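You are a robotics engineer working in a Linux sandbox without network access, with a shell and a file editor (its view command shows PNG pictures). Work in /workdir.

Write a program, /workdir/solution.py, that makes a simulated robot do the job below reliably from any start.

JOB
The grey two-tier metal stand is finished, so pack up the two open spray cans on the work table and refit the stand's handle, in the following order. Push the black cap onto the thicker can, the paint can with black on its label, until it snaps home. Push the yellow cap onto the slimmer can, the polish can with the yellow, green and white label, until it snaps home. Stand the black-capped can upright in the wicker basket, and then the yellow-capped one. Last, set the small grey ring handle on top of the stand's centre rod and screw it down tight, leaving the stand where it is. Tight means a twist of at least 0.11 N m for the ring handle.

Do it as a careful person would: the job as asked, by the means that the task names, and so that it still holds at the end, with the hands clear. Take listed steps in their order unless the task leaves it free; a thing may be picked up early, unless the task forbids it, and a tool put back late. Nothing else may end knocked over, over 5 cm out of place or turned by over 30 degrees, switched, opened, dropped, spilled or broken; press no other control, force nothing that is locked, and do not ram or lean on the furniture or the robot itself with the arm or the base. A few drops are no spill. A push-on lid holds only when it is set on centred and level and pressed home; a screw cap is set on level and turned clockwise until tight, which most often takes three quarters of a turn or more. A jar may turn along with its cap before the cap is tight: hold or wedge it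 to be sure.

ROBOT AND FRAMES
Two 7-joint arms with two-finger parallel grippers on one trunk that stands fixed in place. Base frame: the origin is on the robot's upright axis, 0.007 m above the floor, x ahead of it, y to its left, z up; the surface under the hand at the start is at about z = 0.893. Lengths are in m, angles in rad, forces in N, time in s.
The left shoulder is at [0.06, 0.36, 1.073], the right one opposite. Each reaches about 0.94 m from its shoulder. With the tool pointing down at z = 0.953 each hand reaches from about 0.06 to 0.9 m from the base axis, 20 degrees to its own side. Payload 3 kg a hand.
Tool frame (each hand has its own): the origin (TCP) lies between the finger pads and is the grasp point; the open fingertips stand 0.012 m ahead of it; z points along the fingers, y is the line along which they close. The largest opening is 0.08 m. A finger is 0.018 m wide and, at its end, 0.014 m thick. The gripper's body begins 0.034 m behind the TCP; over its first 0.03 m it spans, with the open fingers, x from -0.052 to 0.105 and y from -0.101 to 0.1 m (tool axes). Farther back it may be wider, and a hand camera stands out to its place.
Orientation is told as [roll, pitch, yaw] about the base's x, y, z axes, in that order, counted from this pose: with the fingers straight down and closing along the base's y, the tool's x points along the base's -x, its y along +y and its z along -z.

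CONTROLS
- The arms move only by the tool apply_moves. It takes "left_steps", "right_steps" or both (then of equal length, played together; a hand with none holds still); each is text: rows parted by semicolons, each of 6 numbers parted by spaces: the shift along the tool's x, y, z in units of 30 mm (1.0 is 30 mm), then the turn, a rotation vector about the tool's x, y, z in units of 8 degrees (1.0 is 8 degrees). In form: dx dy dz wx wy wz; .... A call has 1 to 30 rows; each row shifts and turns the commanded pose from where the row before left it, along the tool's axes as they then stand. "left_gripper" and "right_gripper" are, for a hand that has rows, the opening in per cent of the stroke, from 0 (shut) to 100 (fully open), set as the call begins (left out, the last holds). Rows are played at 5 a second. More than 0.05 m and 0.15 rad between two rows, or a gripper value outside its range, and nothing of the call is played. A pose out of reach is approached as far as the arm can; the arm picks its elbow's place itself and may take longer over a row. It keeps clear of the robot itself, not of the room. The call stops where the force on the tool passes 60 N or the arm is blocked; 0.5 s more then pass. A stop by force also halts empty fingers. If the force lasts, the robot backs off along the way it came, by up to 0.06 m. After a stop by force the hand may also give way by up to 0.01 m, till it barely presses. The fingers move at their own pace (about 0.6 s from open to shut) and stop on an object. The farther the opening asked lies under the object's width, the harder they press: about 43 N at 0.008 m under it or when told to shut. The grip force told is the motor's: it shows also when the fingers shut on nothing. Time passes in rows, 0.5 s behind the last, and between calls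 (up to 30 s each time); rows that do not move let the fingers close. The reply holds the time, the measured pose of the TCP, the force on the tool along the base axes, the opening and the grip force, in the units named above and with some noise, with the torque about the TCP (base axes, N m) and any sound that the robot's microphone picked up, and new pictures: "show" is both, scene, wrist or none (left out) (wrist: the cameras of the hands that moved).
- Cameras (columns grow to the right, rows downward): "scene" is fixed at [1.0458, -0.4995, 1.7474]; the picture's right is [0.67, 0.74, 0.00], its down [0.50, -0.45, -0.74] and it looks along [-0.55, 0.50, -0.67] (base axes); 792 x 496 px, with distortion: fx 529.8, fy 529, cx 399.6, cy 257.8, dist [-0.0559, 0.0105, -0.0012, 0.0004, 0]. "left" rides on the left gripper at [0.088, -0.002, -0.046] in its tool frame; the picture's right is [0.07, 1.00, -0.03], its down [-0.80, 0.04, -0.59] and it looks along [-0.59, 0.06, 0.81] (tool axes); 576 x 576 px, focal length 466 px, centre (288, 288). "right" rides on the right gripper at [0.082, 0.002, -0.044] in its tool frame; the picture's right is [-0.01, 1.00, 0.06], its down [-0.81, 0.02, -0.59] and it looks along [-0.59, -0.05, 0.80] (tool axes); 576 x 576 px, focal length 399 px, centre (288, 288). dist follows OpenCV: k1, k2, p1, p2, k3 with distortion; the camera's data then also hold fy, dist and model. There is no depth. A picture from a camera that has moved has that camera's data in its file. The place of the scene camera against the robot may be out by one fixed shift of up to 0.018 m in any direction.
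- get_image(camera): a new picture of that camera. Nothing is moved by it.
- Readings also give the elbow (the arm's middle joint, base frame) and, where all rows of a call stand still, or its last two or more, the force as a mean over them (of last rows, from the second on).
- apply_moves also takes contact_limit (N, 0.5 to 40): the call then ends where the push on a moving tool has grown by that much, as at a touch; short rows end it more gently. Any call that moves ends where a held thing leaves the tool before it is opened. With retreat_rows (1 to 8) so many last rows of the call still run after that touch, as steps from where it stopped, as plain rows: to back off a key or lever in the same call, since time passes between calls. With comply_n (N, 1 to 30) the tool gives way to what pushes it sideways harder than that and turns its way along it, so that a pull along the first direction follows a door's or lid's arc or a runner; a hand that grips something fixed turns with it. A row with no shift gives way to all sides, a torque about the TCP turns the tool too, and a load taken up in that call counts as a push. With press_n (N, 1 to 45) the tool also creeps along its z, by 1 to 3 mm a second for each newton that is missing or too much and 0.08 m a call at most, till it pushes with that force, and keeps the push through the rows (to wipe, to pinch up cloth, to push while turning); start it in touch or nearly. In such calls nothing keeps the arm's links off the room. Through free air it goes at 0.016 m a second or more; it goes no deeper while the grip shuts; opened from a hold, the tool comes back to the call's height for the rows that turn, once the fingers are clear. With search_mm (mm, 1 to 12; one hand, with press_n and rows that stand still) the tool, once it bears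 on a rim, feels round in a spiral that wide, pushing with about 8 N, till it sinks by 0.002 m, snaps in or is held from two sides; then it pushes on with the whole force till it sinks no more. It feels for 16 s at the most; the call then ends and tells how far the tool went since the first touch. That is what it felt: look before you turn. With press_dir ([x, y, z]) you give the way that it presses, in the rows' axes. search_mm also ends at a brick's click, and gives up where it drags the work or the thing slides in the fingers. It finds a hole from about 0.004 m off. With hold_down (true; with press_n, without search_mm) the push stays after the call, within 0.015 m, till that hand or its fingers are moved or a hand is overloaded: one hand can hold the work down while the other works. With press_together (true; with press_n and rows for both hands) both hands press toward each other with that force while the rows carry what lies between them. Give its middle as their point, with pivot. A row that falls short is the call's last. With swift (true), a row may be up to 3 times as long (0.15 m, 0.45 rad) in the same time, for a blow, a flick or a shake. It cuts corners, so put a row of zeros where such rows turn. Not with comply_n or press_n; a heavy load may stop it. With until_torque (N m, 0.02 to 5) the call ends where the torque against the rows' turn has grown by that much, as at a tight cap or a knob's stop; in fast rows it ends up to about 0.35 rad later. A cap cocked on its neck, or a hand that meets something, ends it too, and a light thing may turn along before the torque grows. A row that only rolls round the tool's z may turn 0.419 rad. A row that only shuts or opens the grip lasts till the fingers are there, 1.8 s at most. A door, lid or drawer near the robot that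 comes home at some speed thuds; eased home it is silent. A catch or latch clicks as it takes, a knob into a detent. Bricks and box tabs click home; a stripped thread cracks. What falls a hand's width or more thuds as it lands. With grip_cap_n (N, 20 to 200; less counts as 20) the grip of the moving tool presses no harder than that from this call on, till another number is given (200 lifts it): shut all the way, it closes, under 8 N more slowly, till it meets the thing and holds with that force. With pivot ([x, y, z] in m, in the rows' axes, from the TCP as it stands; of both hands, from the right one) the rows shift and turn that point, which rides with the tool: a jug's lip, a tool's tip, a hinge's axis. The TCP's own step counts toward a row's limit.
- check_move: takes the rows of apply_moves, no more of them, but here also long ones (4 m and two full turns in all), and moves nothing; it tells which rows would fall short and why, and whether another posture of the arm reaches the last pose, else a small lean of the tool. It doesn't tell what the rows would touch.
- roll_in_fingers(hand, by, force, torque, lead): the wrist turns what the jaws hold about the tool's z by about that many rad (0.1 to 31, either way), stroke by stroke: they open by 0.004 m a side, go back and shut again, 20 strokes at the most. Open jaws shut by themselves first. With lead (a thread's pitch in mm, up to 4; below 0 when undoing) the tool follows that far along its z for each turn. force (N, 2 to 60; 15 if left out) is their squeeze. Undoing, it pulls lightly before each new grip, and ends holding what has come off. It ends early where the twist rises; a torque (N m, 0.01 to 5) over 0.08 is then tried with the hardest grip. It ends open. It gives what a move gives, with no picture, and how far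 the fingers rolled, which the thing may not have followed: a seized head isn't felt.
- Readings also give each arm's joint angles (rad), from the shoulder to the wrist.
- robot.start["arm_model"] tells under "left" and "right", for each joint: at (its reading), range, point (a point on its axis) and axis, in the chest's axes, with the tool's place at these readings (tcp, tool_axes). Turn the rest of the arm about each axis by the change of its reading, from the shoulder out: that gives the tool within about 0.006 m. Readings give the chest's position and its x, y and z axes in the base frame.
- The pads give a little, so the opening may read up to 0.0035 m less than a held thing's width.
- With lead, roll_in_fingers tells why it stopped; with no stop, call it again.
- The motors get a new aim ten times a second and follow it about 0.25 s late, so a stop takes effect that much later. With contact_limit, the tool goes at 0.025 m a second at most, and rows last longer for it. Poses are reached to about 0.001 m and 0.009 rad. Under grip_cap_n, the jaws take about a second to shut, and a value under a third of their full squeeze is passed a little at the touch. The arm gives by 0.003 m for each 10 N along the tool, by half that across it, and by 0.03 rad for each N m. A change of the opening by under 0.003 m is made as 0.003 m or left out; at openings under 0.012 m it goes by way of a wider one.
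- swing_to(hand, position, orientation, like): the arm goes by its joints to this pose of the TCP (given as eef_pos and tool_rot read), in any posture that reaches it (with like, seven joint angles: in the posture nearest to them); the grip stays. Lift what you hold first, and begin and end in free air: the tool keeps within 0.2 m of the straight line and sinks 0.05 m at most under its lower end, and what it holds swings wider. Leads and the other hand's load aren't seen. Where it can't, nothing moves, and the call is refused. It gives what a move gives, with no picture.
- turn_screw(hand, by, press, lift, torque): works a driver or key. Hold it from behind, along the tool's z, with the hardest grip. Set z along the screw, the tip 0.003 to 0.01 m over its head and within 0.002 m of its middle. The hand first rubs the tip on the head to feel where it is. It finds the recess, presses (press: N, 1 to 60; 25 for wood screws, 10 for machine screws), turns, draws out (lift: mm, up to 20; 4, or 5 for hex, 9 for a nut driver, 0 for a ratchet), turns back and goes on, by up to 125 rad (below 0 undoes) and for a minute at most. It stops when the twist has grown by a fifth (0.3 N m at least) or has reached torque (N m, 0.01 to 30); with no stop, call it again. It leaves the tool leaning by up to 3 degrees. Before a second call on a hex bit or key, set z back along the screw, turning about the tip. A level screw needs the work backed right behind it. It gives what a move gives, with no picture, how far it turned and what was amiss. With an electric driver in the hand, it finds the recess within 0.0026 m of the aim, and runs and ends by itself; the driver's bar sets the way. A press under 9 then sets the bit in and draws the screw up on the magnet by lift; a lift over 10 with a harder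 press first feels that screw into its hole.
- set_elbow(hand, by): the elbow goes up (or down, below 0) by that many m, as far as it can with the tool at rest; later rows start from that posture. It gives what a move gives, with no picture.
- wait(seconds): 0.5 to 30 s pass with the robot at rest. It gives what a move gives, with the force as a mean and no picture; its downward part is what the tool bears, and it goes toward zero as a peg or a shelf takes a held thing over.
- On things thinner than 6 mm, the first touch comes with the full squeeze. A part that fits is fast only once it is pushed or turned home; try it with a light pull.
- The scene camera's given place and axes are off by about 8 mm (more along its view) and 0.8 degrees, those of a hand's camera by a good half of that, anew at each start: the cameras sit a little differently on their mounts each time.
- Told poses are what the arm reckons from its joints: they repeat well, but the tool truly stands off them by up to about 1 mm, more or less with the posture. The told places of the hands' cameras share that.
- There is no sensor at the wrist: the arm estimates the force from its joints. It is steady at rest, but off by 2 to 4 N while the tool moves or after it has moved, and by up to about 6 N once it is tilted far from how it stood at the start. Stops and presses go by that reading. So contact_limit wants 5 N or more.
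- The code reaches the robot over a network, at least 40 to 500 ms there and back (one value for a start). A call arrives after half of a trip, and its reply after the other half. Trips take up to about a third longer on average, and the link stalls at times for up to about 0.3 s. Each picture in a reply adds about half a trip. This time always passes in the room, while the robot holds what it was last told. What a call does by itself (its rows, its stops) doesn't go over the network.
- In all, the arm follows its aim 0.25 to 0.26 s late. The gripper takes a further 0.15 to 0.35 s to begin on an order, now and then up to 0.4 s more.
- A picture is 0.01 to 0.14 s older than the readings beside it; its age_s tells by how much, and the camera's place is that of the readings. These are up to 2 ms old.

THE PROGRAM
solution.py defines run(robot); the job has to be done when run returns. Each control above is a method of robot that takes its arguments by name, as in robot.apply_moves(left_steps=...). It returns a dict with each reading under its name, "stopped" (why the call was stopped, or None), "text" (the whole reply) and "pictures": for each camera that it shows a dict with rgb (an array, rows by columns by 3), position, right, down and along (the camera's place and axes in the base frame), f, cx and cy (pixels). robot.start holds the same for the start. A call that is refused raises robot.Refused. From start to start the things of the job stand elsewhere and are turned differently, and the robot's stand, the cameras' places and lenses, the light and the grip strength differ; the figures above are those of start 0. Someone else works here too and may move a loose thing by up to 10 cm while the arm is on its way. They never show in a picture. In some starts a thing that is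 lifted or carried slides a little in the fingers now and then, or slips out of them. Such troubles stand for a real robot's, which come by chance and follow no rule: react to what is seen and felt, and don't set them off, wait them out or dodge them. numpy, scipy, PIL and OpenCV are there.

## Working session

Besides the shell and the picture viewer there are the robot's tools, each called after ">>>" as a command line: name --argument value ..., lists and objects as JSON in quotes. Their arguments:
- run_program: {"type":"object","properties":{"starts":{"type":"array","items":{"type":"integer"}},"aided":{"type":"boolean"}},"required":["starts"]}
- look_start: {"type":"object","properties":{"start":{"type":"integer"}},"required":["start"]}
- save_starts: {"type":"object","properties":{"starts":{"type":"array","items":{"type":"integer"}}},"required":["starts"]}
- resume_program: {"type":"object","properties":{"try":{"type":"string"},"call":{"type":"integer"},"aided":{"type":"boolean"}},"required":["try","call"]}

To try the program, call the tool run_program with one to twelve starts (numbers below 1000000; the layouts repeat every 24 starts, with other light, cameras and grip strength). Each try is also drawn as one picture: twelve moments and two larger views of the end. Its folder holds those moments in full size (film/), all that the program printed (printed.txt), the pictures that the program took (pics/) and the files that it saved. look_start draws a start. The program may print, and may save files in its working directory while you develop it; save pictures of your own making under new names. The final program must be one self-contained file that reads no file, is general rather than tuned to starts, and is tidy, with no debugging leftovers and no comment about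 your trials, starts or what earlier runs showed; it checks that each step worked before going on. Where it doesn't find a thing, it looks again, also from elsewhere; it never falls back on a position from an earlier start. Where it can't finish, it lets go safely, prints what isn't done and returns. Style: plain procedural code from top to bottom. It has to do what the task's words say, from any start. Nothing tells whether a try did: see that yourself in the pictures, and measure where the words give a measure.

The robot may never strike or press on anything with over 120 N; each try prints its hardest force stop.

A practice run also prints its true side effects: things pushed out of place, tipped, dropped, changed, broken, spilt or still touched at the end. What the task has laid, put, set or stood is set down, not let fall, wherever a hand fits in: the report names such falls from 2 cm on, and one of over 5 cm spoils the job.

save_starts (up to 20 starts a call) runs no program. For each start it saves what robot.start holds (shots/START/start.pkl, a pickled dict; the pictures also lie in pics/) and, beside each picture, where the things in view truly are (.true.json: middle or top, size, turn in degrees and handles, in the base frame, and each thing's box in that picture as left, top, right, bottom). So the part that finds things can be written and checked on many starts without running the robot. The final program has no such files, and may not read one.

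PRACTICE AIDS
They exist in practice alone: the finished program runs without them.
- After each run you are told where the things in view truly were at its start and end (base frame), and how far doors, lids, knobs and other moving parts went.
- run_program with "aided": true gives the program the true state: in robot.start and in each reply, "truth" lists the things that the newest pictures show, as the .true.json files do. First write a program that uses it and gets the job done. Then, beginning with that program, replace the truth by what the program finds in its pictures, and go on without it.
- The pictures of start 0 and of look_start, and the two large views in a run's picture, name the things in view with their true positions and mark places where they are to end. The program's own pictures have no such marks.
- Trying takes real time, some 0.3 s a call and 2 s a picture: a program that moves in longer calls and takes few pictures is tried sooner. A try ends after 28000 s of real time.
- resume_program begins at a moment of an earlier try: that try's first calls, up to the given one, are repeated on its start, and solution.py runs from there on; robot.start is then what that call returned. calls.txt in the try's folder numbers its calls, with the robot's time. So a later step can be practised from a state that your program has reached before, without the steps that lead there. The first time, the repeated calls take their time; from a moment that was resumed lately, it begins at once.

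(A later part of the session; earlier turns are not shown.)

```bash
cd /workdir && wc -l parts/*.py dev/*.py && cat parts/10_camera.py parts/20_shapes.py
```

```text
   240 parts/10_camera.py
   206 parts/20_shapes.py
   211 parts/25_room.py
   182 parts/30_find.py
   151 parts/40_move.py
   213 parts/50_look.py
   270 parts/60_handle.py
   164 parts/70_cans.py
   181 parts/80_ring.py
    63 parts/90_job.py
    65 dev/base.py
    47 dev/data.py
     9 dev/e_.py
     7 dev/ed.py
    12 dev/mont.py
    12 dev/pc.py
    20 dev/pv.py
    28 dev/reg.py
    15 dev/resume.py
    13 dev/sh.py
    11 dev/slides.py
    83 dev/survey.py
    27 dev/t_arm.py
    14 dev/t_bas.py
     5 dev/t_cal.py
    25 dev/t_cal2.py
    25 dev/t_cal3.py
    26 dev/t_dbg.py
    12 dev/t_dbg2.py
    17 dev/t_find.py
    14 dev/t_fit.py
    30 dev/t_gap.py
    19 dev/t_load.py
    28 dev/t_pack.py
    21 dev/t_pack2.py
    24 dev/t_plan.py
    17 dev/t_prof.py
    33 dev/t_ring.py
    10 dev/t_ring2.py
    12 dev/t_ringload.py
    13 dev/t_seek.py
     6 dev/t_show.py
    14 dev/t_x.py
     7 dev/tr.py
    78 dev/trace.py
  2680 total
import itertools
import re

import cv2
import numpy as np
from scipy import ndimage
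from scipy.optimize import least_squares
from scipy.spatial.transform import Rotation

HANDS = ("left", "right")
UP = np.array([0.0, 0.0, 1.0])
DOWNWARD = np.diag([-1.0, 1.0, -1.0])

# What the program has found out so far; "table" starts as the rough height that the job names.
WORLD = {"table": 0.9, "bare": None, "errors": {hand: np.zeros(13) for hand in HANDS}, "grey": {},
         "things": {}, "lost": {}}
# The robot, its last readings, its arm model, each camera's pose in its tool's frame, what each hand holds,
# and the parts of the job that are done.
STATE = {"robot": None, "reading": None, "model": None, "mount": {}, "held": {}, "done": set()}


# ---------------------------------------------------------------- geometry

def unit(vector):
    vector = np.asarray(vector, float)
    return vector / np.maximum(np.linalg.norm(vector, axis=-1, keepdims=True), 1e-12)


def turn(vector):
    """Rotation matrix of a rotation vector."""
    return cv2.Rodrigues(np.asarray(vector, float))[0]


def turn_between(start, end):
    """Rotation vector, in base axes, that takes one orientation to another."""
    return Rotation.from_matrix(end @ start.T).as_rotvec()


def frame(z, x):
    """Axes with the given z, and x as near to the given one as it can be."""
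    z = unit(z)
    y = unit(np.cross(z, x))
    return np.column_stack([np.cross(y, z), y, z])


def heading(angle):
    return np.array([np.cos(angle), np.sin(angle), 0.0])


def bearing(vector):
    return np.arctan2(vector[1], vector[0])


def wrap(angle):
    return (angle + np.pi) % (2 * np.pi) - np.pi


# ---------------------------------------------------------------- arm model

def arm_chain(hand, joints):
    """Points on and directions of the seven joint axes, and the tool's pose, at these joint angles."""
    model, reading = STATE["model"][hand], STATE["reading"]
    axes, shift = np.array(reading["chest axes"]).T, np.array(reading["chest position"])
    points, directions = [], []
    for point, axis, angle in zip(model["point"], model["axis"], joints - model["at"]):
        points.append(axes @ point + shift)
        directions.append(axes @ axis)
        axes = axes @ turn(axis * angle)
        shift = points[-1] - axes @ point
    return np.array(points), np.array(directions), axes @ model["tcp"] + shift, axes @ model["tool_axes"].T


def joint_error(chain, offsets, position):
    """Shift and turn that small offsets of the joints give to a place on the hand."""
    return offsets @ np.cross(chain[1], position - chain[0]), turn(offsets @ chain[1])


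def read(hand, name):
    return np.array(STATE["reading"][hand + "_" + name])


def told_pose(hand):
    return read(hand, "eef_pos"), Rotation.from_euler("xyz", read(hand, "tool_rot")).as_matrix() @ DOWNWARD


def pose(hand):
    """The tool's position and axes, put right by the joint offsets that the cameras have shown."""
    position, axes = told_pose(hand)
    shift, twist = joint_error(arm_chain(hand, read(hand, "joint angles")), WORLD["errors"][hand][6:], position)
    return position + shift, twist @ axes


# ---------------------------------------------------------------- cameras

def blur(image, width):
    return cv2.GaussianBlur(image.astype(np.float32), (0, 0), width)


def disc(radius):
    return cv2.getStructuringElement(cv2.MORPH_ELLIPSE, (2 * radius + 1,) * 2)


def wicker_hull(tones):
    """The convex hull of the largest patch that is rough and warm like wicker."""
    rough = blur(np.abs(tones[..., 0] - blur(tones[..., 0], 2)), 2)
    wicker = ((rough > 0.018) & (tones[..., 1] > 0.2) & (tones[..., 1] < 0.9)).astype(np.uint8)
    for operation, radius in ((cv2.MORPH_CLOSE, 3), (cv2.MORPH_OPEN, 2)):
        wicker = cv2.morphologyEx(wicker, operation, disc(radius))
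    wicker = cv2.morphologyEx(ndimage.binary_fill_holes(wicker).astype(np.uint8), cv2.MORPH_OPEN, disc(18))
    patches = cv2.findContours(wicker, cv2.RETR_EXTERNAL, cv2.CHAIN_APPROX_SIMPLE)[0]
    hull = np.zeros_like(wicker)
    if patches:
        cv2.fillConvexPoly(hull, cv2.convexHull(max(patches, key=cv2.contourArea)), 1)
    return hull


def tones_of(hand, rgb):
    """Four images: brightness, warmth and greenness against the camera's usual grey, and where wicker shows."""
    red, green, blue = cv2.split(np.log(blur(rgb, 0.8) + 15))
    tones = np.dstack([(red + green + blue) / 3, blur(red - blue, 0.7), blur(green - (red + blue) / 2, 0.7)])
    tones -= WORLD["grey"].setdefault(hand, np.percentile(tones[::8, ::8], 40, axis=(0, 1)))
    return np.dstack([tones, blur(wicker_hull(tones), 2)])


def make_view(hand, picture):
    """A hand camera's picture with the images that the finders work on."""
    return place_camera({
        "hand": hand, "rgb": picture["rgb"], "tones": tones_of(hand, picture["rgb"]), "f": picture["f"],
        "centre": np.array([picture["cx"], picture["cy"]]) - 0.5, "tool": told_pose(hand),
        "opening": read(hand, "width"), "chain": arm_chain(hand, read(hand, "joint angles")),
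        "told": (np.array(picture["position"]), np.column_stack([picture[k] for k in ("right", "down", "along")]))})


def true_camera(view, errors):
    """The camera's pose, given the shift and turn on its mount and the offsets of the arm's joints."""
    position, axes = view["told"]
    shift, twist = joint_error(view["chain"], errors[6:], position)
    return position + axes @ errors[:3] + shift, twist @ axes @ turn(errors[3:6])


def place_camera(view):
    """Set the view's camera pose, and its mask "open" of the pixels that the fingers don't cover."""
    view["position"], view["axes"] = true_camera(view, WORLD["errors"][view["hand"]])
    view["open"] = np.ones(view["rgb"].shape[:2], np.float32)
    for side in (-1, 1):
        finger = [(x, side * (view["opening"] / 2 + y), z) for x in (-0.011, 0.011)
                  for y, z in ((-0.001, 0.014), (0.017, 0.014), (-0.001, -0.03), (0.03, -0.03))]
        cover(view, view["tool"][0] + np.array(finger) @ view["tool"][1].T)
    return view


def cover(view, points):
    cv2.fillConvexPoly(view["open"], cv2.convexHull(np.round(project(view, points)).astype(np.int32)), 0.0)


def project(view, points):
    local = (points - view["position"]) @ view["axes"]
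    pixels = view["f"] * local[..., :2] / np.maximum(local[..., 2:], 1e-4) + view["centre"]
    return np.clip(pixels, -5000, 5000)


def sample(image, pixels):
    """Image values at pixel positions of any shape; zero outside the picture."""
    grid = pixels.reshape(-1, pixels.shape[-2] if pixels.ndim > 1 else 1, 2).astype(np.float32)
    return cv2.remap(image, grid, None, cv2.INTER_LINEAR).reshape(pixels.shape[:-1] + image.shape[2:])


def level_grid(low, high, step, z):
    x, y = np.meshgrid(np.arange(low[0], high[0], step), np.arange(low[1], high[1], step))
    return np.dstack([x, y, np.full_like(x, z)])


def table_texture(view, grid):
    """The view laid flat on the table, and how finely it resolves each place (0 where it does not see it)."""
    pixels = project(view, grid)
    flat = np.log(sample(blur(view["rgb"], 0.8), pixels) + 10)
    flat = cv2.GaussianBlur(flat, (0, 0), 1) - cv2.GaussianBlur(flat, (0, 0), 5)
    sight = view["position"] - grid
    distance = np.linalg.norm(sight, axis=2)
    steep = sight[..., 2] / distance
    seen = cv2.erode(((sample(view["open"], pixels) > 0.99) & (steep > 0.5)).astype(np.uint8), np.ones((33, 33)))
    return flat, seen * steep / distance


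def match_table(views, search):
    """Pairs of views and of rays that meet at one spot of the table's pattern, with weights and the spots."""
    step, half = 0.002, 12
    grid = level_grid((0.25, -0.8), (1.25, 0.7), step, WORLD["table"])
    flats, fineness = zip(*[table_texture(view, grid) for view in views])
    fineness, wide, matches = np.array(fineness), half + search, []
    for row in range(wide, grid.shape[0] - wide, 18):
        for column in range(wide, grid.shape[1] - wide, 18):
            order = [k for k in np.argsort(-fineness[:, row, column]) if fineness[k, row, column] > 0]
            for k in order[1:]:
                patch = flats[order[0]][row - half:row + half + 1, column - half:column + half + 1]
                area = flats[k][row - wide:row + wide + 1, column - wide:column + wide + 1]
                likeness = cv2.matchTemplate(area, patch, cv2.TM_CCOEFF_NORMED)
                _, peak, _, (u, v) = cv2.minMaxLoc(likeness)
                if peak < 0.8 or min(u, v) == 0 or max(u, v) == 2 * search:
                    continue
                near = likeness[v - 1:v + 2, u - 1:u + 2].astype(float)
                mixed = (near[0, 2] + near[2, 0] - near[0, 0] - near[2, 2]) / 4
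                bend = np.array([[2 * peak - near[1, 0] - near[1, 2], mixed], [mixed, 2 * peak - near[0, 1] - near[2, 1]]])
                if np.linalg.eigvalsh(bend)[0] < 0.02:
                    continue
                shift = np.linalg.solve(bend, [near[1, 2] - near[1, 0], near[2, 1] - near[0, 1]]) / 2
                spot = grid[row, column] + np.append(shift + [u - search, v - search], 0) * step
                rays = [(point - views[j]["position"]) @ views[j]["axes"]
                        for j, point in ((order[0], grid[row, column]), (k, spot))]
                matches.append(((order[0], k), rays, np.linalg.cholesky(bend / 0.15).T, spot))
    return [np.array(part) for part in zip(*matches)]


def table_misfit(guess, views, pairs, rays, weights):
    """How far apart matched rays meet the table (mm), followed by a pull of all errors toward zero."""
    errors = dict(zip(HANDS, guess[1:].reshape(2, 13)))
    positions, axes = map(np.array, zip(*[true_camera(view, errors[view["hand"]]) for view in views]))
    along = np.einsum("npij,npj->npi", axes[pairs], rays)
    spots = positions[pairs] + along * (guess[0] - positions[pairs][..., 2:]) / along[..., 2:]
    apart = np.einsum("nij,nj->ni", weights, spots[:, 0, :2] - spots[:, 1, :2])
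    usual = np.tile([0.003, 0.003, 0.007] + [0.006] * 3 + [0.001] * 7, 2)
    return np.append(apart.ravel() / 0.001, np.repeat(guess[1:] / usual / 5, 25))


def calibrate(views):
    """Find the table's height and the errors of the cameras' told places from the table's pattern."""
    for search in (14, 5):
        matches = match_table(views, search)
        if not matches or len(matches[0]) < 60:
            return False
        guess = np.concatenate([[WORLD["table"]]] + [WORLD["errors"][hand] for hand in HANDS])
        best = least_squares(table_misfit, guess, loss="cauchy", x_scale=0.005, xtol=1e-4,
                             args=(views, *matches[:3])).x
        WORLD["table"], WORLD["errors"] = best[0], dict(zip(HANDS, best[1:].reshape(2, 13)))
        for view in views:
            place_camera(view)
    WORLD["bare"] = matches[3]
    return True


# ---------------------------------------------------------------- shapes and their outlines

def lathe(profile, axes=None, core=(0, 0)):
    """A turned part, or with core one that runs round a rectangle of these half sides (mm).

    Profile rows run upward on the outside: radius and height in mm, then 1 for a visible crease.
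    """
    profile = np.array(profile, float)
    radius, height = profile[:, 0] / 1000, profile[:, 1] / 1000
    return {"radius": radius, "height": height, "crease": profile[:, 2] > 0, "core": np.array(core) / 1000,
            "normal": unit(np.column_stack([np.diff(height), -np.diff(radius)])),
            "axes": np.eye(3) if axes is None else axes}


def arc(radius, height, bend, first, last):
    """Profile rows along a bend round the given middle; angles in degrees, with 0 pointing outward."""
    angles = np.radians(np.arange(first, last + 1, 22.5))
    return [(radius + bend * np.cos(angle), height + bend * np.sin(angle), 0) for angle in angles]


def can_shape(colour, radius, top):
    body = [(0, 0, 0), (radius - 1, 0, 0), (radius, 3, 0), (radius, top - 34.6, 1)]
    dome = [(radius - 1.5, top - 32, 0), (0.77 * radius, top - 21, 0), (16.5, top - 15, 0)]
    valve = [(16, top - 12, 1), (7.8, top - 12, 0), (7.8, top - 2, 0), (7, top - 1, 0), (0, top - 1, 0)]
    return {"parts": [lathe(body + dome + valve)], "radius": radius / 1000 + 0.001, "height": top / 1000,
            "solid": [(radius + 1, 0, top - 32), (0.8 * radius, 0, top - 21), (17, 0, top - 12), (8, 0, top)],
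            "colour": (colour, 0.005, 0.01), "grip": (0.09, (top - 31) / 1000)}


def cap_shape(colour, radius, top, foot=0):
    profile = [(0, 0, 0), (radius + 0.7, 0, 0)] + [(radius + 0.7, foot, 1)] * (foot > 0)
    return {"parts": [lathe(profile + arc(radius - 6, top - 6, 6, 0, 90) + [(0, top, 0)])],
            "radius": radius / 1000 + 0.001, "height": top / 1000, "solid": [(radius + 1, 0, top)],
            "colour": (colour, top / 1000 - 0.04, top / 1000),
            "grip": (0.09, (foot - 3) / 1000) if foot else (0.012, (top - 12) / 1000)}


def drum(radius, bottom, top):
    return lathe([(0, bottom, 0), (radius, bottom, 0), (radius, top, 1), (0, top, 0)])


RING_RADIUS, WIRE_RADIUS, HUB_END = 0.0245, 0.003, 0.0415
HUB = [(0, 29, 0), (7.2, 29, 0), (8.2, 32, 0), (7.2, 41.3, 0), (0, 41.3, 0)]
BASKET_CORE = np.array([0.14, 0.0825])

# Each thing at scale 1: the parts that give its outline, its radius and height, the cylinders that it fills
# (radius, bottom and top in mm), a band of its telling colour, the band that it may be held by, and the weights
# of the tones that its edges show in. A thing's position is the middle of its foot and its z runs along its
# axis; the ring's position is the middle of its loop and its x points to its hub.
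SHAPES = {
    "black can": can_shape("black", 31.8, 179),
    "yellow can": can_shape("yellow", 27.8, 198),
    "black cap": cap_shape("black", 31.6, 52),
    "yellow cap": cap_shape("yellow", 27.7, 53),
    "black capped can": cap_shape("black", 31.6, 201, foot=149),
    "yellow capped can": cap_shape("yellow", 27.7, 220, foot=167),
    "tin": {"parts": [drum(43, 0, 95)], "radius": 0.0435, "height": 0.098, "solid": [(44, 0, 98)]},
    "stand": {"parts": [drum(94.8, 203, 240), drum(4.5, 208, 300)], "radius": 0.121, "height": 0.3,
              "solid": [(76, 0, 62), (121, 58, 105), (96, 200, 243), (6, 0, 300)]},
    "ring": {"parts": [lathe(arc(24.5, 0, 2.9, -90, 292.5)), lathe(HUB, frame([1, 0, 0], UP))],
             "radius": HUB_END, "height": 0.012, "solid": [(40, -4, 7)], "tones": (0.5, 4, 2, 0)},
    "basket": {"parts": [lathe([(42, 0, 0)] + arc(33, 123, 7, 0, 90) + [(0, 130, 0)],
                               core=1000 * BASKET_CORE)], "radius": 0.2, "height": 0.13, "tones": (0, 0, 0, 1)},
}


def make_thing(name, position, axes=None, scale=1.0):
    return {"name": name, "position": np.array(position, float), "scale": scale * np.ones(3),
            "axes": np.eye(3) if axes is None else axes}


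def size_of(thing, measure):
    return SHAPES[thing["name"]][measure] * thing["scale"][2]


def tone_weights(thing):
    return np.array(SHAPES[thing["name"]].get("tones", (1.7, 1.2, 1.2, 0)), np.float32)


def to_base(thing, points):
    return thing["position"] + (points * thing["scale"]) @ thing["axes"].T


def middle_of(thing):
    return to_base(thing, UP * SHAPES[thing["name"]]["height"] / 2)


def part_outline(part, eye):
    """Points and tangents of a part's silhouette and creases as seen from eye, in the part's axes."""
    radius, height, normal, core = part["radius"], part["height"], part["normal"], part["core"]
    offset = normal[:, 1] * (eye[2] - height[:-1]) - normal[:, 0] * radius[:-1]
    points, tangents = [], []
    for k in range(1, len(radius) - 1):
        extent = radius[k] + np.hypot(*core)
        angle = np.linspace(-np.pi, np.pi, int(np.clip(extent * 1600, 14, 80)), endpoint=False)
        around = extent * np.column_stack([np.cos(angle), np.sin(angle), 0 * angle])
        inner = np.clip(around, np.append(-core, 0), np.append(core, 0))
        outward = unit(around - inner)
        before, after = (normal[j, 0] * np.sum(outward * (eye - inner), axis=1) + offset[j] > 0 for j in (k - 1, k))
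        shown = (before != after) | (part["crease"][k] & before)
        points.append((inner + radius[k] * outward + height[k] * UP)[shown])
        tangents.append(outward[shown][:, [1, 0, 2]] * [-1, 1, 0])
    away = np.hypot(*eye[:2]) * (not core.any())
    for k in np.flatnonzero(np.abs(offset) < np.abs(normal[:, 0]) * away):
        for side in (-1, 1):
            outward = heading(bearing(eye) + side * np.arccos(-offset[k] / (normal[k, 0] * away)))
            start, end = (outward * radius[j] + UP * height[j] for j in (k, k + 1))
            count = int(np.linalg.norm(end - start) / np.clip(radius[k] / 5, 0.002, 0.004))
            points.append(start + np.outer((np.arange(count) + 0.5) / max(count, 1), end - start))
            tangents.append(np.tile(unit(end - start), (count, 1)))
    return np.vstack(points), np.vstack(tangents)


def whole_outline(thing, view):
    """The outline's points in the thing's axes, their pixels, and their normals in the picture."""
    eye = (view["position"] - thing["position"]) @ thing["axes"] / thing["scale"]
    pieces = [[half @ part["axes"].T for half in part_outline(part, eye @ part["axes"])]
              for part in SHAPES[thing["name"]]["parts"]]
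    points, tangents = (np.vstack(half) for half in zip(*pieces))
    pixels = project(view, to_base(thing, points))
    along = unit(project(view, to_base(thing, points + 0.001 * tangents)) - pixels)
    return points, pixels, along[:, ::-1] * [1, -1]


def outline(thing, view):
    """The part of the outline that lies in the picture, and its share of the whole."""
    points, pixels, normals = whole_outline(thing, view)
    seen = sample(view["open"], pixels) > 0.99
    return points[seen], pixels[seen], normals[seen], seen.mean()


def edge_strength(edge):
    return np.clip(edge / 0.04 - 0.4, 0, 1)


def nearest_edges(view, weights, pixels, normals, reach):
    """For each outline point, how many pixels off along its normal the best edge lies, and its strength."""
    steps = np.arange(-np.ceil(reach) - 2, np.ceil(reach) + 2.1, 0.5)
    line = pixels[:, None] + steps[:, None] * normals[:, None]
    sideways = 1.5 * normals[:, None, ::-1] * [1, -1]
    one, middle, other = (sample(view["tones"], line + k * sideways) * weights for k in (-1, 0, 1))
    across = np.linalg.norm(np.gradient((one + middle + other) / 3, 0.5, axis=1), axis=2)
    inside = sum(sample(view["open"], line + k * sideways) for k in (-1, 1)) > 1.99
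    edge = (across - np.linalg.norm(one - other, axis=2) / 3) * ndimage.minimum_filter1d(inside, 7, axis=1)
    edge = ndimage.gaussian_filter1d(edge, 1.0, axis=1)
    peaks = (edge >= np.roll(edge, 1, axis=1)) & (edge >= np.roll(edge, -1, axis=1)) & (np.abs(steps) <= reach)
    worth = peaks * np.clip(edge, 0, 0.15) * np.exp(-(steps / reach) ** 2)
    rows, best = np.arange(len(pixels)), np.clip(worth.argmax(axis=1), 1, len(steps) - 2)
    low, top, high = (edge[rows, best + k] for k in (-1, 0, 1))
    fine = np.clip(0.25 * (high - low) / np.maximum(2 * top - low - high, 1e-6), -0.25, 0.25)
    return steps[best] + fine, edge_strength(top * peaks[rows, best])


# The entries of a change (see changed) that a fit may vary.
SLIDE, RISE, TILT, SWING, SPIN, SIZE, SIDES = (0, 1), (2,), (3, 4), (4,), (5,), (6,), (7, 8)


def changed(thing, change):
    """The thing shifted (0-2), turned about the base's axes (3-5), scaled (6) and stretched sideways (7, 8)."""
    return dict(thing, position=thing["position"] + change[:3], axes=turn(change[3:6]) @ thing["axes"],
                scale=thing["scale"] * (1 + change[6]) * (1 + np.append(change[7:], 0)))


def fit_outline(thing, views, free, reaches=(0.008, 0.006, 0.004, 0.003, 0.002)):
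    """Move a thing till its outline lies on the pictures' edges, looking for them within each reach in turn.

    The result's "support" holds, for each view that shows it, the share of its outline that found an edge.
    """
    nudges = np.eye(9)[list(free)] * [1, 1, 1, 20, 20, 20, 10, 10, 10] * 0.001
    for reach in reaches:
        slopes, gaps, weights, support = [], [], [], []
        for view in views:
            points, pixels, normals, share = outline(thing, view)
            if share < 0.25:
                continue
            fineness = view["f"] / max(np.linalg.norm(to_base(thing, points.mean(axis=0)) - view["position"]), 0.05)
            gap, strength = nearest_edges(view, tone_weights(thing), pixels, normals, max(2.0, reach * fineness))
            close = max(0.9, 0.4 * reaches[-1] * fineness)
            support.append(np.mean(strength * (np.abs(gap) < 1.3 * close)))
            slopes.append(np.column_stack([np.sum((project(view, to_base(changed(thing, nudge), points)) - pixels)
                                                  * normals, axis=1) for nudge in nudges]) / close)
            gaps.append(gap / close)
            weights.append(strength)
        if not support:
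            return dict(thing, support=np.zeros(0))
        slope, gap, weight = np.vstack(slopes), np.concatenate(gaps), np.concatenate(weights)
        step = np.zeros(len(nudges))
        for width in (8.0, 4.0, 2.0, 1.0, 0.7, 0.7):
            trust = slope.T * weight / (1 + ((gap - slope @ step) / width) ** 2)
            step = np.linalg.solve(trust @ slope + 0.2 * np.eye(len(step)), trust @ gap)
        thing = dict(changed(thing, step @ nudges), support=np.array(support))
    return thing


def backing(thing, count=3):
    """Mean support in the best few views; a missing view counts as none."""
    return np.sort(thing["support"])[::-1][:count].sum() / count


def fit_best(guesses, views, free, reaches):
    """The best fit from among the few guesses that lie nearest to edges as they are."""
    rated = [fit_outline(guess, views, free[:1], reaches[:1])["support"].sum() for guess in guesses]
    fits = [fit_outline(guesses[k], views, free, reaches) for k in sorted({0, *np.argsort(rated)[-4:]})]
    return max(fits, key=lambda thing: thing["support"].sum() + 0.03 * (thing is fits[0]))
```

```bash
cd /workdir && cat parts/25_room.py parts/30_find.py
```

```text
# ---------------------------------------------------------------- room and reach

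LEVEL_TURN = 1.8


def other_hand(hand):
    return HANDS[hand == "left"]


def all_but(*names):
    return [thing for name, thing in WORLD["things"].items() if name not in names]


def outside(one, other):
    """Distance to a box, from how far a point lies beyond two of its sides; below zero inside it."""
    return np.hypot(np.maximum(one, 0), np.maximum(other, 0)) + np.minimum(np.maximum(one, other), 0)


def distance_to(thing, points):
    """How far points lie outside a thing; below zero inside it."""
    x, y, z = np.moveaxis((points - thing["position"]) @ thing["axes"] / thing["scale"], -1, 0)
    if thing["name"] == "basket":
        out, level = outside(np.abs(x) - BASKET_CORE[0], np.abs(y) - BASKET_CORE[1]), np.clip(z, 0.0, 0.123)
        return np.minimum(np.hypot(out - 0.013 - 0.16 * level, z - level) - 0.008, outside(out - 0.015, z - 0.008))
    out = np.hypot(x, y)
    return np.min([outside(out - radius, np.maximum(bottom - z, z - top))
                   for radius, bottom, top in np.array(SHAPES[thing["name"]]["solid"]) / 1000], axis=0)


def block(low, high, counts, radius=0.0):
    """Balls (x, y, z, radius) on a lattice from one corner to the other."""
    steps = [np.linspace(a, b, count) for a, b, count in zip(low, high, counts)]
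    return np.stack(np.meshgrid(*steps, [radius]), axis=-1).reshape(-1, 4)


PALM = block((-0.021, -0.05, -0.034), (0.021, 0.05, -0.034), (7, 15, 1))
HAND_BODY = np.vstack([block((-0.016, -0.093, -0.085), (0.016, 0.093, -0.043), (3, 13, 3), 0.009),
                       [(-0.04, 0, -0.055, 0.02), (0.05, 0, -0.07, 0.018), (0.09, 0, -0.055, 0.023)],
                       block((0, -0.068, -0.12), (0, 0.068, -0.12), (1, 2, 1), 0.027),
                       block((0, 0, -0.245), (0, 0, -0.12), (1, 1, 6), 0.047)])


def hand_balls(opening):
    """The hand and wrist as balls in the tool's frame."""
    inner = opening / 2
    finger = np.vstack([block((-0.009, inner, 0.0), (0.009, inner + 0.014, 0.012), (2, 2, 2)),
                        block((-0.01, inner, -0.03), (0.01, inner + 0.026, -0.015), (2, 3, 2))])
    return np.vstack([finger, finger * [1, -1, 1, 1], HAND_BODY])


def thing_balls(thing):
    """Points on a thing's outside, as balls without size."""
    rings = [heading(angle) * radius + UP * height
             for radius, bottom, top in np.array(SHAPES[thing["name"]]["solid"][:1]) / 1000
             for height in np.linspace(bottom, top, 2 + int((top - bottom) / 0.025))
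             for angle in np.arange(0, 6.2, np.pi / 6)]
    return np.column_stack([to_base(thing, np.array(rings)), np.zeros(len(rings))])


def shoulder(hand):
    reading = STATE["reading"]
    return np.array(reading["chest position"]) + STATE["model"][hand]["point"][0] @ np.array(reading["chest axes"])


def lean_and_spin(hand, position, axes):
    """An orientation as a lean away from straight down and a spin about the upright that the wrist can take."""
    lean = unit(np.cross(-UP, axes[:, 2])) * np.arccos(np.clip(-axes[2, 2], -1, 1))
    middle = bearing(position - 0.2 * axes[:, 2] - shoulder(hand)) + wrist_middle(hand)
    return lean, middle + wrap(bearing(-turn(-lean) @ axes[:, 0]) - middle)


def wrist_middle(hand):
    model = STATE["model"][hand]
    return np.sign(model["axis"][6, 2]) * model["range"][6].mean()


def oriented(lean, spin):
    return turn(lean) @ turn(UP * spin) @ DOWNWARD


def dot(a, b):
    return np.sum(a * b, axis=-1, keepdims=True)


def angle_about(axis, start, end):
    return np.arctan2(dot(np.cross(start, end), axis), dot(start, end))[..., 0]


def arm_shape(hand, poses):
    """The arm with its elbow up, for each pose of the tool.

    Gives its links as balls, the twist, bend and spin of its wrist, and how far (m) it stays within its reach.
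    """
    upper, lower, start = 0.3266, 0.3928, shoulder(hand)
    positions, axes = map(np.array, zip(*poses))
    along = axes[..., 2]
    back = positions - 0.207 * along
    outward = unit((back - start) * [1, 1, 0])
    crank = usual = outward - (along - UP) * dot(outward, along) / (1.000001 - along[:, 2:])
    for _ in range(3):
        wrist = back - 0.088 * crank
        span, line = np.linalg.norm(wrist - start, axis=1, keepdims=True), unit(wrist - start)
        over = unit(UP - line * line[:, 2:])
        dip = np.arccos(np.clip((span ** 2 + lower ** 2 - upper ** 2) / (2 * span * lower), -1, 1))
        forearm = line * np.cos(dip + 0.212) - over * np.sin(dip + 0.212)
        across = forearm - dot(forearm, along) * along
        crank = unit(across + usual * np.maximum(0.7 - np.sqrt(dot(across, across)), 0))
    elbow = wrist - lower * (line * np.cos(dip) - over * np.sin(dip))
    sideways, hinge = np.cross(over, line), np.cross(crank, along)
    twist, bend = angle_about(forearm, sideways, hinge), angle_about(hinge, forearm, along)
    spin = wrap(angle_about(-along, crank, -axes[..., 0]) - wrist_middle(hand))
    spare = np.min([0.718 - span[:, 0], span[:, 0] - 0.26, dot(wrist - start, outward)[:, 0] - 0.12,
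                    (2.4 - abs(twist)) / 10, (1.6 - abs(bend - 1.3)) / 10, (2.7 - abs(spin)) / 10], axis=0)
    middles = [elbow - 0.05 * sideways, elbow + 0.05 * sideways, wrist + 0.04 * crank]
    middles += [wrist + aside * hinge - behind * forearm for aside, behind in
                ((0, 0), (0.04, 0), (0.075, 0), (0.065, 0.07), (0.05, 0.14), (0.01, 0.2), (0, 0.26), (0, 0.32))]
    balls = np.dstack([np.stack(middles, axis=1), np.full((len(poses), len(middles)), 0.058)])
    return balls, (twist, bend, spin), spare


def effort(hand, poses):
    """How awkward each pose is for the arm, and how far the hand has to spin for it."""
    _, (twist, bend, spin), spare = arm_shape(hand, [*poses, pose(hand)])
    lean = np.arccos(np.clip([-axes[2, 2] for _, axes in poses], -1, 1))
    strain = 0.25 * abs(twist) + np.maximum(abs(bend - 1.6) - 0.7, 0) + 0.03 * spin ** 2
    return 0.25 * lean + (strain + 0.05 * abs(spin - spin[-1]) + 15 * np.maximum(0.035 - spare, 0))[:-1]


def placed(balls, poses):
    """Balls in the tool's frame as they lie in the base frame, for each pose of the tool."""
    positions, axes = map(np.array, zip(*poses))
    return np.dstack([positions[:, None] + balls[:, :3] @ axes.transpose(0, 2, 1),
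                      np.tile(balls[:, 3], (len(poses), 1))])


def arm_balls(hand):
    """A hand and its arm as they stand, as balls in the base frame."""
    at = [pose(hand)]
    return np.hstack([placed(hand_balls(read(hand, "width")), at), arm_shape(hand, at)[0]])[0]


def margins(hand, poses, balls, things, other_arm=True):
    """For each pose of a hand, the gap between it and all around it, and its spare reach.

    balls are the hand and its load in the tool's frame. Fingertips and loads may come down to the table.
    The table beyond the stand is taken to be full of tall things.
    """
    arms, _, spare = arm_shape(hand, poses)
    both = np.hstack([placed(balls, poses), arms])
    points, radii = both[..., :3], both[..., 3]
    above = points[..., 2] - WORLD["table"]
    gaps = [np.where(radii > 0, above, 0.03 + 8 * above)] + [distance_to(thing, points) for thing in things]
    if "stand" in WORLD["things"]:
        beyond = max(0.6, WORLD["things"]["stand"]["position"][1] + 0.16)
        gaps.append(np.maximum(np.maximum(beyond - points[..., 1], 0.3 - points[..., 0]), above - 0.55))
    gap = (np.min(gaps, axis=0) - radii).min(axis=1)
    if other_arm:
        few, arm = both[:, ::-2], arm_balls(other_hand(hand))[::-2]
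        apart = np.linalg.norm(few[:, :, None, :3] - arm[:, :3], axis=-1) - few[:, :, None, 3] - arm[:, 3]
        gap = np.minimum(gap, apart.min(axis=(1, 2)) - 0.02)
    return gap, spare


def between(hand, start, end, step, sweep):
    """Poses on the straight way from start to end, with the end but not the start.

    Where the two differ mainly by a turn about the upright, the tool's lean turns along, so that a load stays level.
    """
    (lean, spin), (end_lean, end_spin) = lean_and_spin(hand, *start), lean_and_spin(hand, *end)
    along = UP * (end_spin - spin)
    along *= abs(end_spin - spin) < LEVEL_TURN and np.linalg.norm(end_lean - turn(along) @ lean) < 0.25
    change = turn(-along) @ end_lean - lean
    angle = np.linalg.norm(change) + abs(end_spin - spin)
    count = int(np.ceil(max(1.0, np.linalg.norm(end[0] - start[0]) / step, angle / sweep)))
    return [(start[0] + k * (end[0] - start[0]),
             oriented(turn(k * along) @ (lean + k * change), spin + k * (end_spin - spin)))
            for k in np.arange(1, count + 1) / count]


def detours(start, end):
    """Pairs of places by which to go from start to end, the shorter and lower ways first."""
    top = max(start[2], end[2])
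    ways = [(start, end)] + [(start + UP * (level - start[2]), end + UP * (level - end[2]))
                             for level in top + np.arange(0, 0.42, 0.03)]
    chance = np.random.default_rng(0)
    for size in np.linspace(0.03, 0.22, 260):
        first, last = (place + size * (chance.normal(size=3) * [1, 1, 0] + UP * chance.uniform(0, 1.6))
                       for place in (start, end))
        ways.append([(first, last), (first, first), (last, last), (first, end + (first - end) * UP)][len(ways) % 4])
    return sorted(ways, key=lambda way: np.linalg.norm(np.diff([start, *way, end], axis=0) * [1, 1, 2], axis=1).sum())


def route(hand, start, end, balls, wanted):
    """Poses that lead a hand from start to end, if it can be with the room that is wanted; None if there are none."""
    (first_gap, last_gap), spare = margins(hand, [start, end], balls, all_but())
    for room in (wanted, 0.025, 0.012):
        for first, last in detours(start[0], end[0]):
            stops = [start, (first, start[1]), (last, end[1]), end]
            for leg in (1, 0, 2):
                poses = between(hand, stops[leg], stops[leg + 1], 0.025, 0.25)
                gaps, spares = margins(hand, poses, balls, all_but())
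                gone, left = (np.array([np.linalg.norm(at[0] - tip[0]) for at in poses]) for tip in (start, end))
                needed = np.minimum(room, np.minimum(first_gap + 5 * room * gone, last_gap + 5 * room * left) - 0.006)
                needed = np.maximum(needed, min(first_gap, last_gap, 0.006) - 0.001)
                if np.any(gaps < needed) or spares.min() < min(0.0, spare.min()) - 0.002:
                    break
            else:
                return stops[1:]
    return None


# ---------------------------------------------------------------- finding things

WORK_AREA = np.array([[0.28, -0.85], [1.15, 0.6]])


def edge_maps(view, weights, slack):
    """For eight directions, how well each pixel lies within slack pixels of an edge that stands out."""
    tones = view["tones"] * weights
    dx, dy = (cv2.Sobel(tones, cv2.CV_32F, k, 1 - k, scale=0.125) for k in (1, 0))
    xx, xy, yy = (np.einsum("ijk,ijk->ij", a, b) for a, b in ((dx, dx), (dx, dy), (dy, dy)))
    slopes = [np.sqrt(np.abs(xx * c * c + 2 * xy * c * s + yy * s * s))
              for c, s, _ in (heading(k * np.pi / 8).tolist() for k in range(8))]
    maps = [cv2.dilate(edge_strength(blur(slopes[k] - slopes[k - 4], 0.8)), disc(slack)) for k in range(8)]
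    clutter = cv2.blur(sum(maps) / 8, (31, 31))
    return [(strength - clutter) * view["open"] for strength in maps]


def tile_scores(guess, view, maps, tile):
    """How well the guess's outline meets the view's edges at each spot of a small tile of the table."""
    middle = tile.mean(axis=(0, 1))
    placed = dict(guess, position=guess["position"] + middle)
    points, _, normals = whole_outline(placed, view)
    some = np.linspace(0, len(points) - 1, 56).astype(int)
    facing = np.round(np.arctan2(normals[some, 1], normals[some, 0]) * 8 / np.pi).astype(int) % 8
    local = ((to_base(placed, points[some]) - view["position"]) @ view["axes"]).astype(np.float32)
    local = local[:, None, None] + ((tile - middle) @ view["axes"]).astype(np.float32)
    pixels = local[..., :2] * (view["f"] / np.maximum(local[..., 2:], 0.02)) + view["centre"].astype(np.float32)
    return sum(sample(maps[k], pixels[facing == k]).sum(axis=0) for k in np.unique(facing)) / len(some)


def floor_rise(points):
    """How far the basket's floor lies above the table at these points; zero outside the basket."""
    basket = WORLD["things"].get("basket")
    if not basket:
        return 0 * points[..., 0]
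    floor, normal = to_base(basket, UP * 0.008), basket["axes"][:, 2]
    offsets = (points - floor) * [1, 1, 0]
    inside = np.all(np.abs(offsets @ basket["axes"] / basket["scale"])[..., :2] < BASKET_CORE + 0.03, axis=-1)
    return inside * np.maximum(floor[2] - offsets @ normal / normal[2] - WORLD["table"], 0.004)


def scan(guesses, views, areas, count, step):
    """Slide the guesses over areas of the table; for each area, the few places where one meets the most edges."""
    grids = [level_grid(area[0], area[1], step, 0.0) for area in areas]
    grids = [grid + floor_rise(grid)[..., None] * UP for grid in grids]
    scores = [np.zeros((len(guesses), len(views)) + grid.shape[:2], np.float32) for grid in grids]
    middle = middle_of(guesses[0]) * UP
    for v, view in enumerate(views):
        maps = None
        for grid, score in zip(grids, scores):
            for row, column in np.ndindex(*(-(-side // 30) for side in grid.shape[:2])):
                cells = np.s_[30 * row:30 * row + 30, 30 * column:30 * column + 30]
                if not sample(view["open"], project(view, grid[cells][::3, ::3] + middle)).any():
                    continue
                if maps is None:
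                    slack = 0.6 * step * view["f"] / max((view["position"] - middle)[2], 0.15)
                    maps = edge_maps(view, tone_weights(guesses[0]), int(max(slack, 1)))
                for g, guess in enumerate(guesses):
                    score[g, v][cells] = tile_scores(guess, view, maps, grid[cells])
    found = []
    for grid, score in zip(grids, scores):
        score = np.sort(score, axis=1)[:, -4:].mean(axis=1)
        best = score.max(axis=0)
        peaks = np.argwhere((best == ndimage.maximum_filter(best, 11)) & (best > 0.02))
        for row, column in sorted(peaks, key=lambda cell: -best[tuple(cell)])[:count]:
            guess = guesses[score[:, row, column].argmax()]
            found.append(dict(guess, position=guess["position"] + grid[row, column]))
    return found


def around(position, distance):
    return position[:2] + np.array([[-distance], [distance]])


def colour_share(thing, views):
    """How much of the thing's telling band has its colour, in the views that show it best."""
    if "colour" not in SHAPES[thing["name"]]:
        return 1.0
    colour, low, high = SHAPES[thing["name"]]["colour"]
    shares = [0.0]
    for view in views:
        towards = bearing((view["position"] - thing["position"]) @ thing["axes"])
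        band = [heading(towards + angle) * (SHAPES[thing["name"]]["radius"] - 0.002) + UP * height
                for angle in np.linspace(-1, 1, 7) for height in np.linspace(low, high, 4)]
        pixels = project(view, to_base(thing, np.array(band)))
        tones, seen = sample(view["tones"], pixels), sample(view["open"], pixels) > 0.99
        right = tones[:, 1] > 0.5 if colour == "yellow" else (tones[:, 0] < -0.35) & (tones[:, 1] < 0.2)
        if seen.mean() > 0.3:
            shares.append(right[seen].mean())
    return np.mean(sorted(shares)[-max(1, len(shares) // 3):])


def merit(thing, views):
    """How surely a fitted thing is what it is taken for, from 0 to 1."""
    likely_size = np.all(np.abs(thing["scale"] - 1) < 0.16)
    return backing(thing, (len(views) + 3) // 4) * min(1.0, 0.2 + 1.2 * colour_share(thing, views)) * likely_size


def flat_ring(place, direction):
    """The ring as it lies on the table, its thick hub raising that side a little."""
    hub = unit(heading(direction) + 0.087 * UP)
    return make_thing("ring", [place[0], place[1], WORLD["table"] + 0.0055], frame(UP - hub[2] * hub, hub))


def toppled(thing, place, lean, direction):
    """A can or cap on the table with its middle over a place, leaning by an angle toward a direction."""
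    axes, half = turn(UP * direction) @ turn([0, lean, 0]), size_of(thing, "height") / 2
    height = WORLD["table"] + half * abs(np.cos(lean)) + size_of(thing, "radius") * np.sin(lean)
    return dict(thing, position=np.append(place[:2], height) - half * axes[:, 2], axes=axes)


def flipped(thing):
    return dict(thing, position=2 * middle_of(thing) - thing["position"], axes=thing["axes"] * [1, -1, -1])


def best_first(candidates, views):
    rated = [dict(thing, merit=merit(thing, views)) for thing in candidates if has_room(thing)]
    return sorted(rated, key=lambda thing: -thing["merit"])


def find_standing(name, views, area=WORK_AREA, scale=None):
    """Candidates for a thing in its usual way of standing or lying, best first."""
    guess = make_thing(name, UP * WORLD["table"], scale=1.0 if scale is None else scale)
    guesses, variants, free = [guess], [guess], SLIDE
    if name == "ring":
        variants, free = [flat_ring((0, 0), angle) for angle in np.arange(0, 6.2, 0.13)], SLIDE + SPIN
        guesses = variants[:1]
    elif scale is None:
        variants, free = [dict(guess, scale=size * np.ones(3)) for size in np.arange(0.9, 1.11, 0.02)], SLIDE + SIZE
    elif "can" in name and "basket" in WORLD["things"]:
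        guesses = variants = [guess, dict(guess, axes=WORLD["things"]["basket"]["axes"])]
    places = [around(rough["position"], 0.015) for rough in scan(guesses, views, [area], 5, 0.004)]
    return best_first([fit_outline(fine, views, free + RISE + TILT) if floor_rise(fine["position"]) else
                       fit_outline(fine, views, free, (0.003, 0.003, 0.002, 0.002))
                       for fine in scan(variants, views, places, 1, 0.0015)], views)


def find_fallen(thing, views, area):
    """Candidates for a can or cap that lies on its side, or a cap that stands on its head, best first."""
    height = size_of(thing, "height")
    guesses = [toppled(thing, (0, 0), np.pi / 2, angle) for angle in np.arange(0, np.pi, min(0.2, 0.016 / height))]
    if thing["name"].endswith("cap"):
        guesses.append(toppled(thing, (0, 0), np.pi, 0.0))
    return best_first([fit_outline(way, views, SLIDE + SPIN, (0.008, 0.006, 0.004, 0.003, 0.002, 0.002))
                       for rough in scan(guesses, views, [area], 5, 0.005) for way in (rough, flipped(rough))], views)


def has_room(thing):
    """Whether a candidate stands clear of the things that are known to be there."""
    return all(distance_to(other, middle_of(thing)) > 0.005 for other in all_but(thing["name"]))


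def find_basket(views):
    """The basket with its size and tilt, from where the views agree on wicker; None if they show none."""
    step = 0.005
    grid = level_grid((0.2, -1.0), (1.2, 0.4), step, WORLD["table"] + 0.11)
    pixels = [project(view, grid) for view in views]
    seen = np.array([sample(view["open"], spots) for view, spots in zip(views, pixels)])
    wicker = np.array([sample(view["tones"], spots)[..., 3] for view, spots in zip(views, pixels)])
    labels, count = ndimage.label((wicker * seen).sum(axis=0) > 0.6 * seen.sum(axis=0) + 0.2)
    if not count:
        return None
    cells = grid[labels == 1 + np.argmax(np.bincount(labels.ravel())[1:])][:, :2]
    middle, sides, degrees = cv2.minAreaRect(cells.astype(np.float32))
    if min(sides) < 0.12:
        return None
    along = np.radians(degrees) + np.pi / 2 * (sides[1] > sides[0])
    size = [np.clip(max(sides) / 0.36, 0.9, 1.1), np.clip(min(sides) / 0.245, 0.9, 1.1), 1.0]
    return fit_basket(make_thing("basket", [*middle, WORLD["table"]], frame(UP, heading(along)), size), views, SIDES)


def fit_basket(basket, views, sides):
    """Fit the basket's rim; its depth then follows from its lowest corner resting on the table."""
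    basket = fit_outline(basket, views, SLIDE + SPIN + sides, (0.05, 0.04, 0.03))
    basket = fit_outline(basket, views, SLIDE + RISE + TILT + SPIN + sides, (0.03, 0.025, 0.02, 0.015, 0.01, 0.008))
    normal, rim = basket["axes"][:, 2], to_base(basket, UP * SHAPES["basket"]["height"])
    foot = WORLD["table"] + np.abs(basket["axes"][2, :2]) @ (BASKET_CORE + 0.01)
    depth = (rim[2] - foot) / normal[2]
    return dict(basket, position=rim - depth * normal, merit=backing(basket, (len(views) + 3) // 4),
                scale=np.append(basket["scale"][:2], depth / SHAPES["basket"]["height"]))
```

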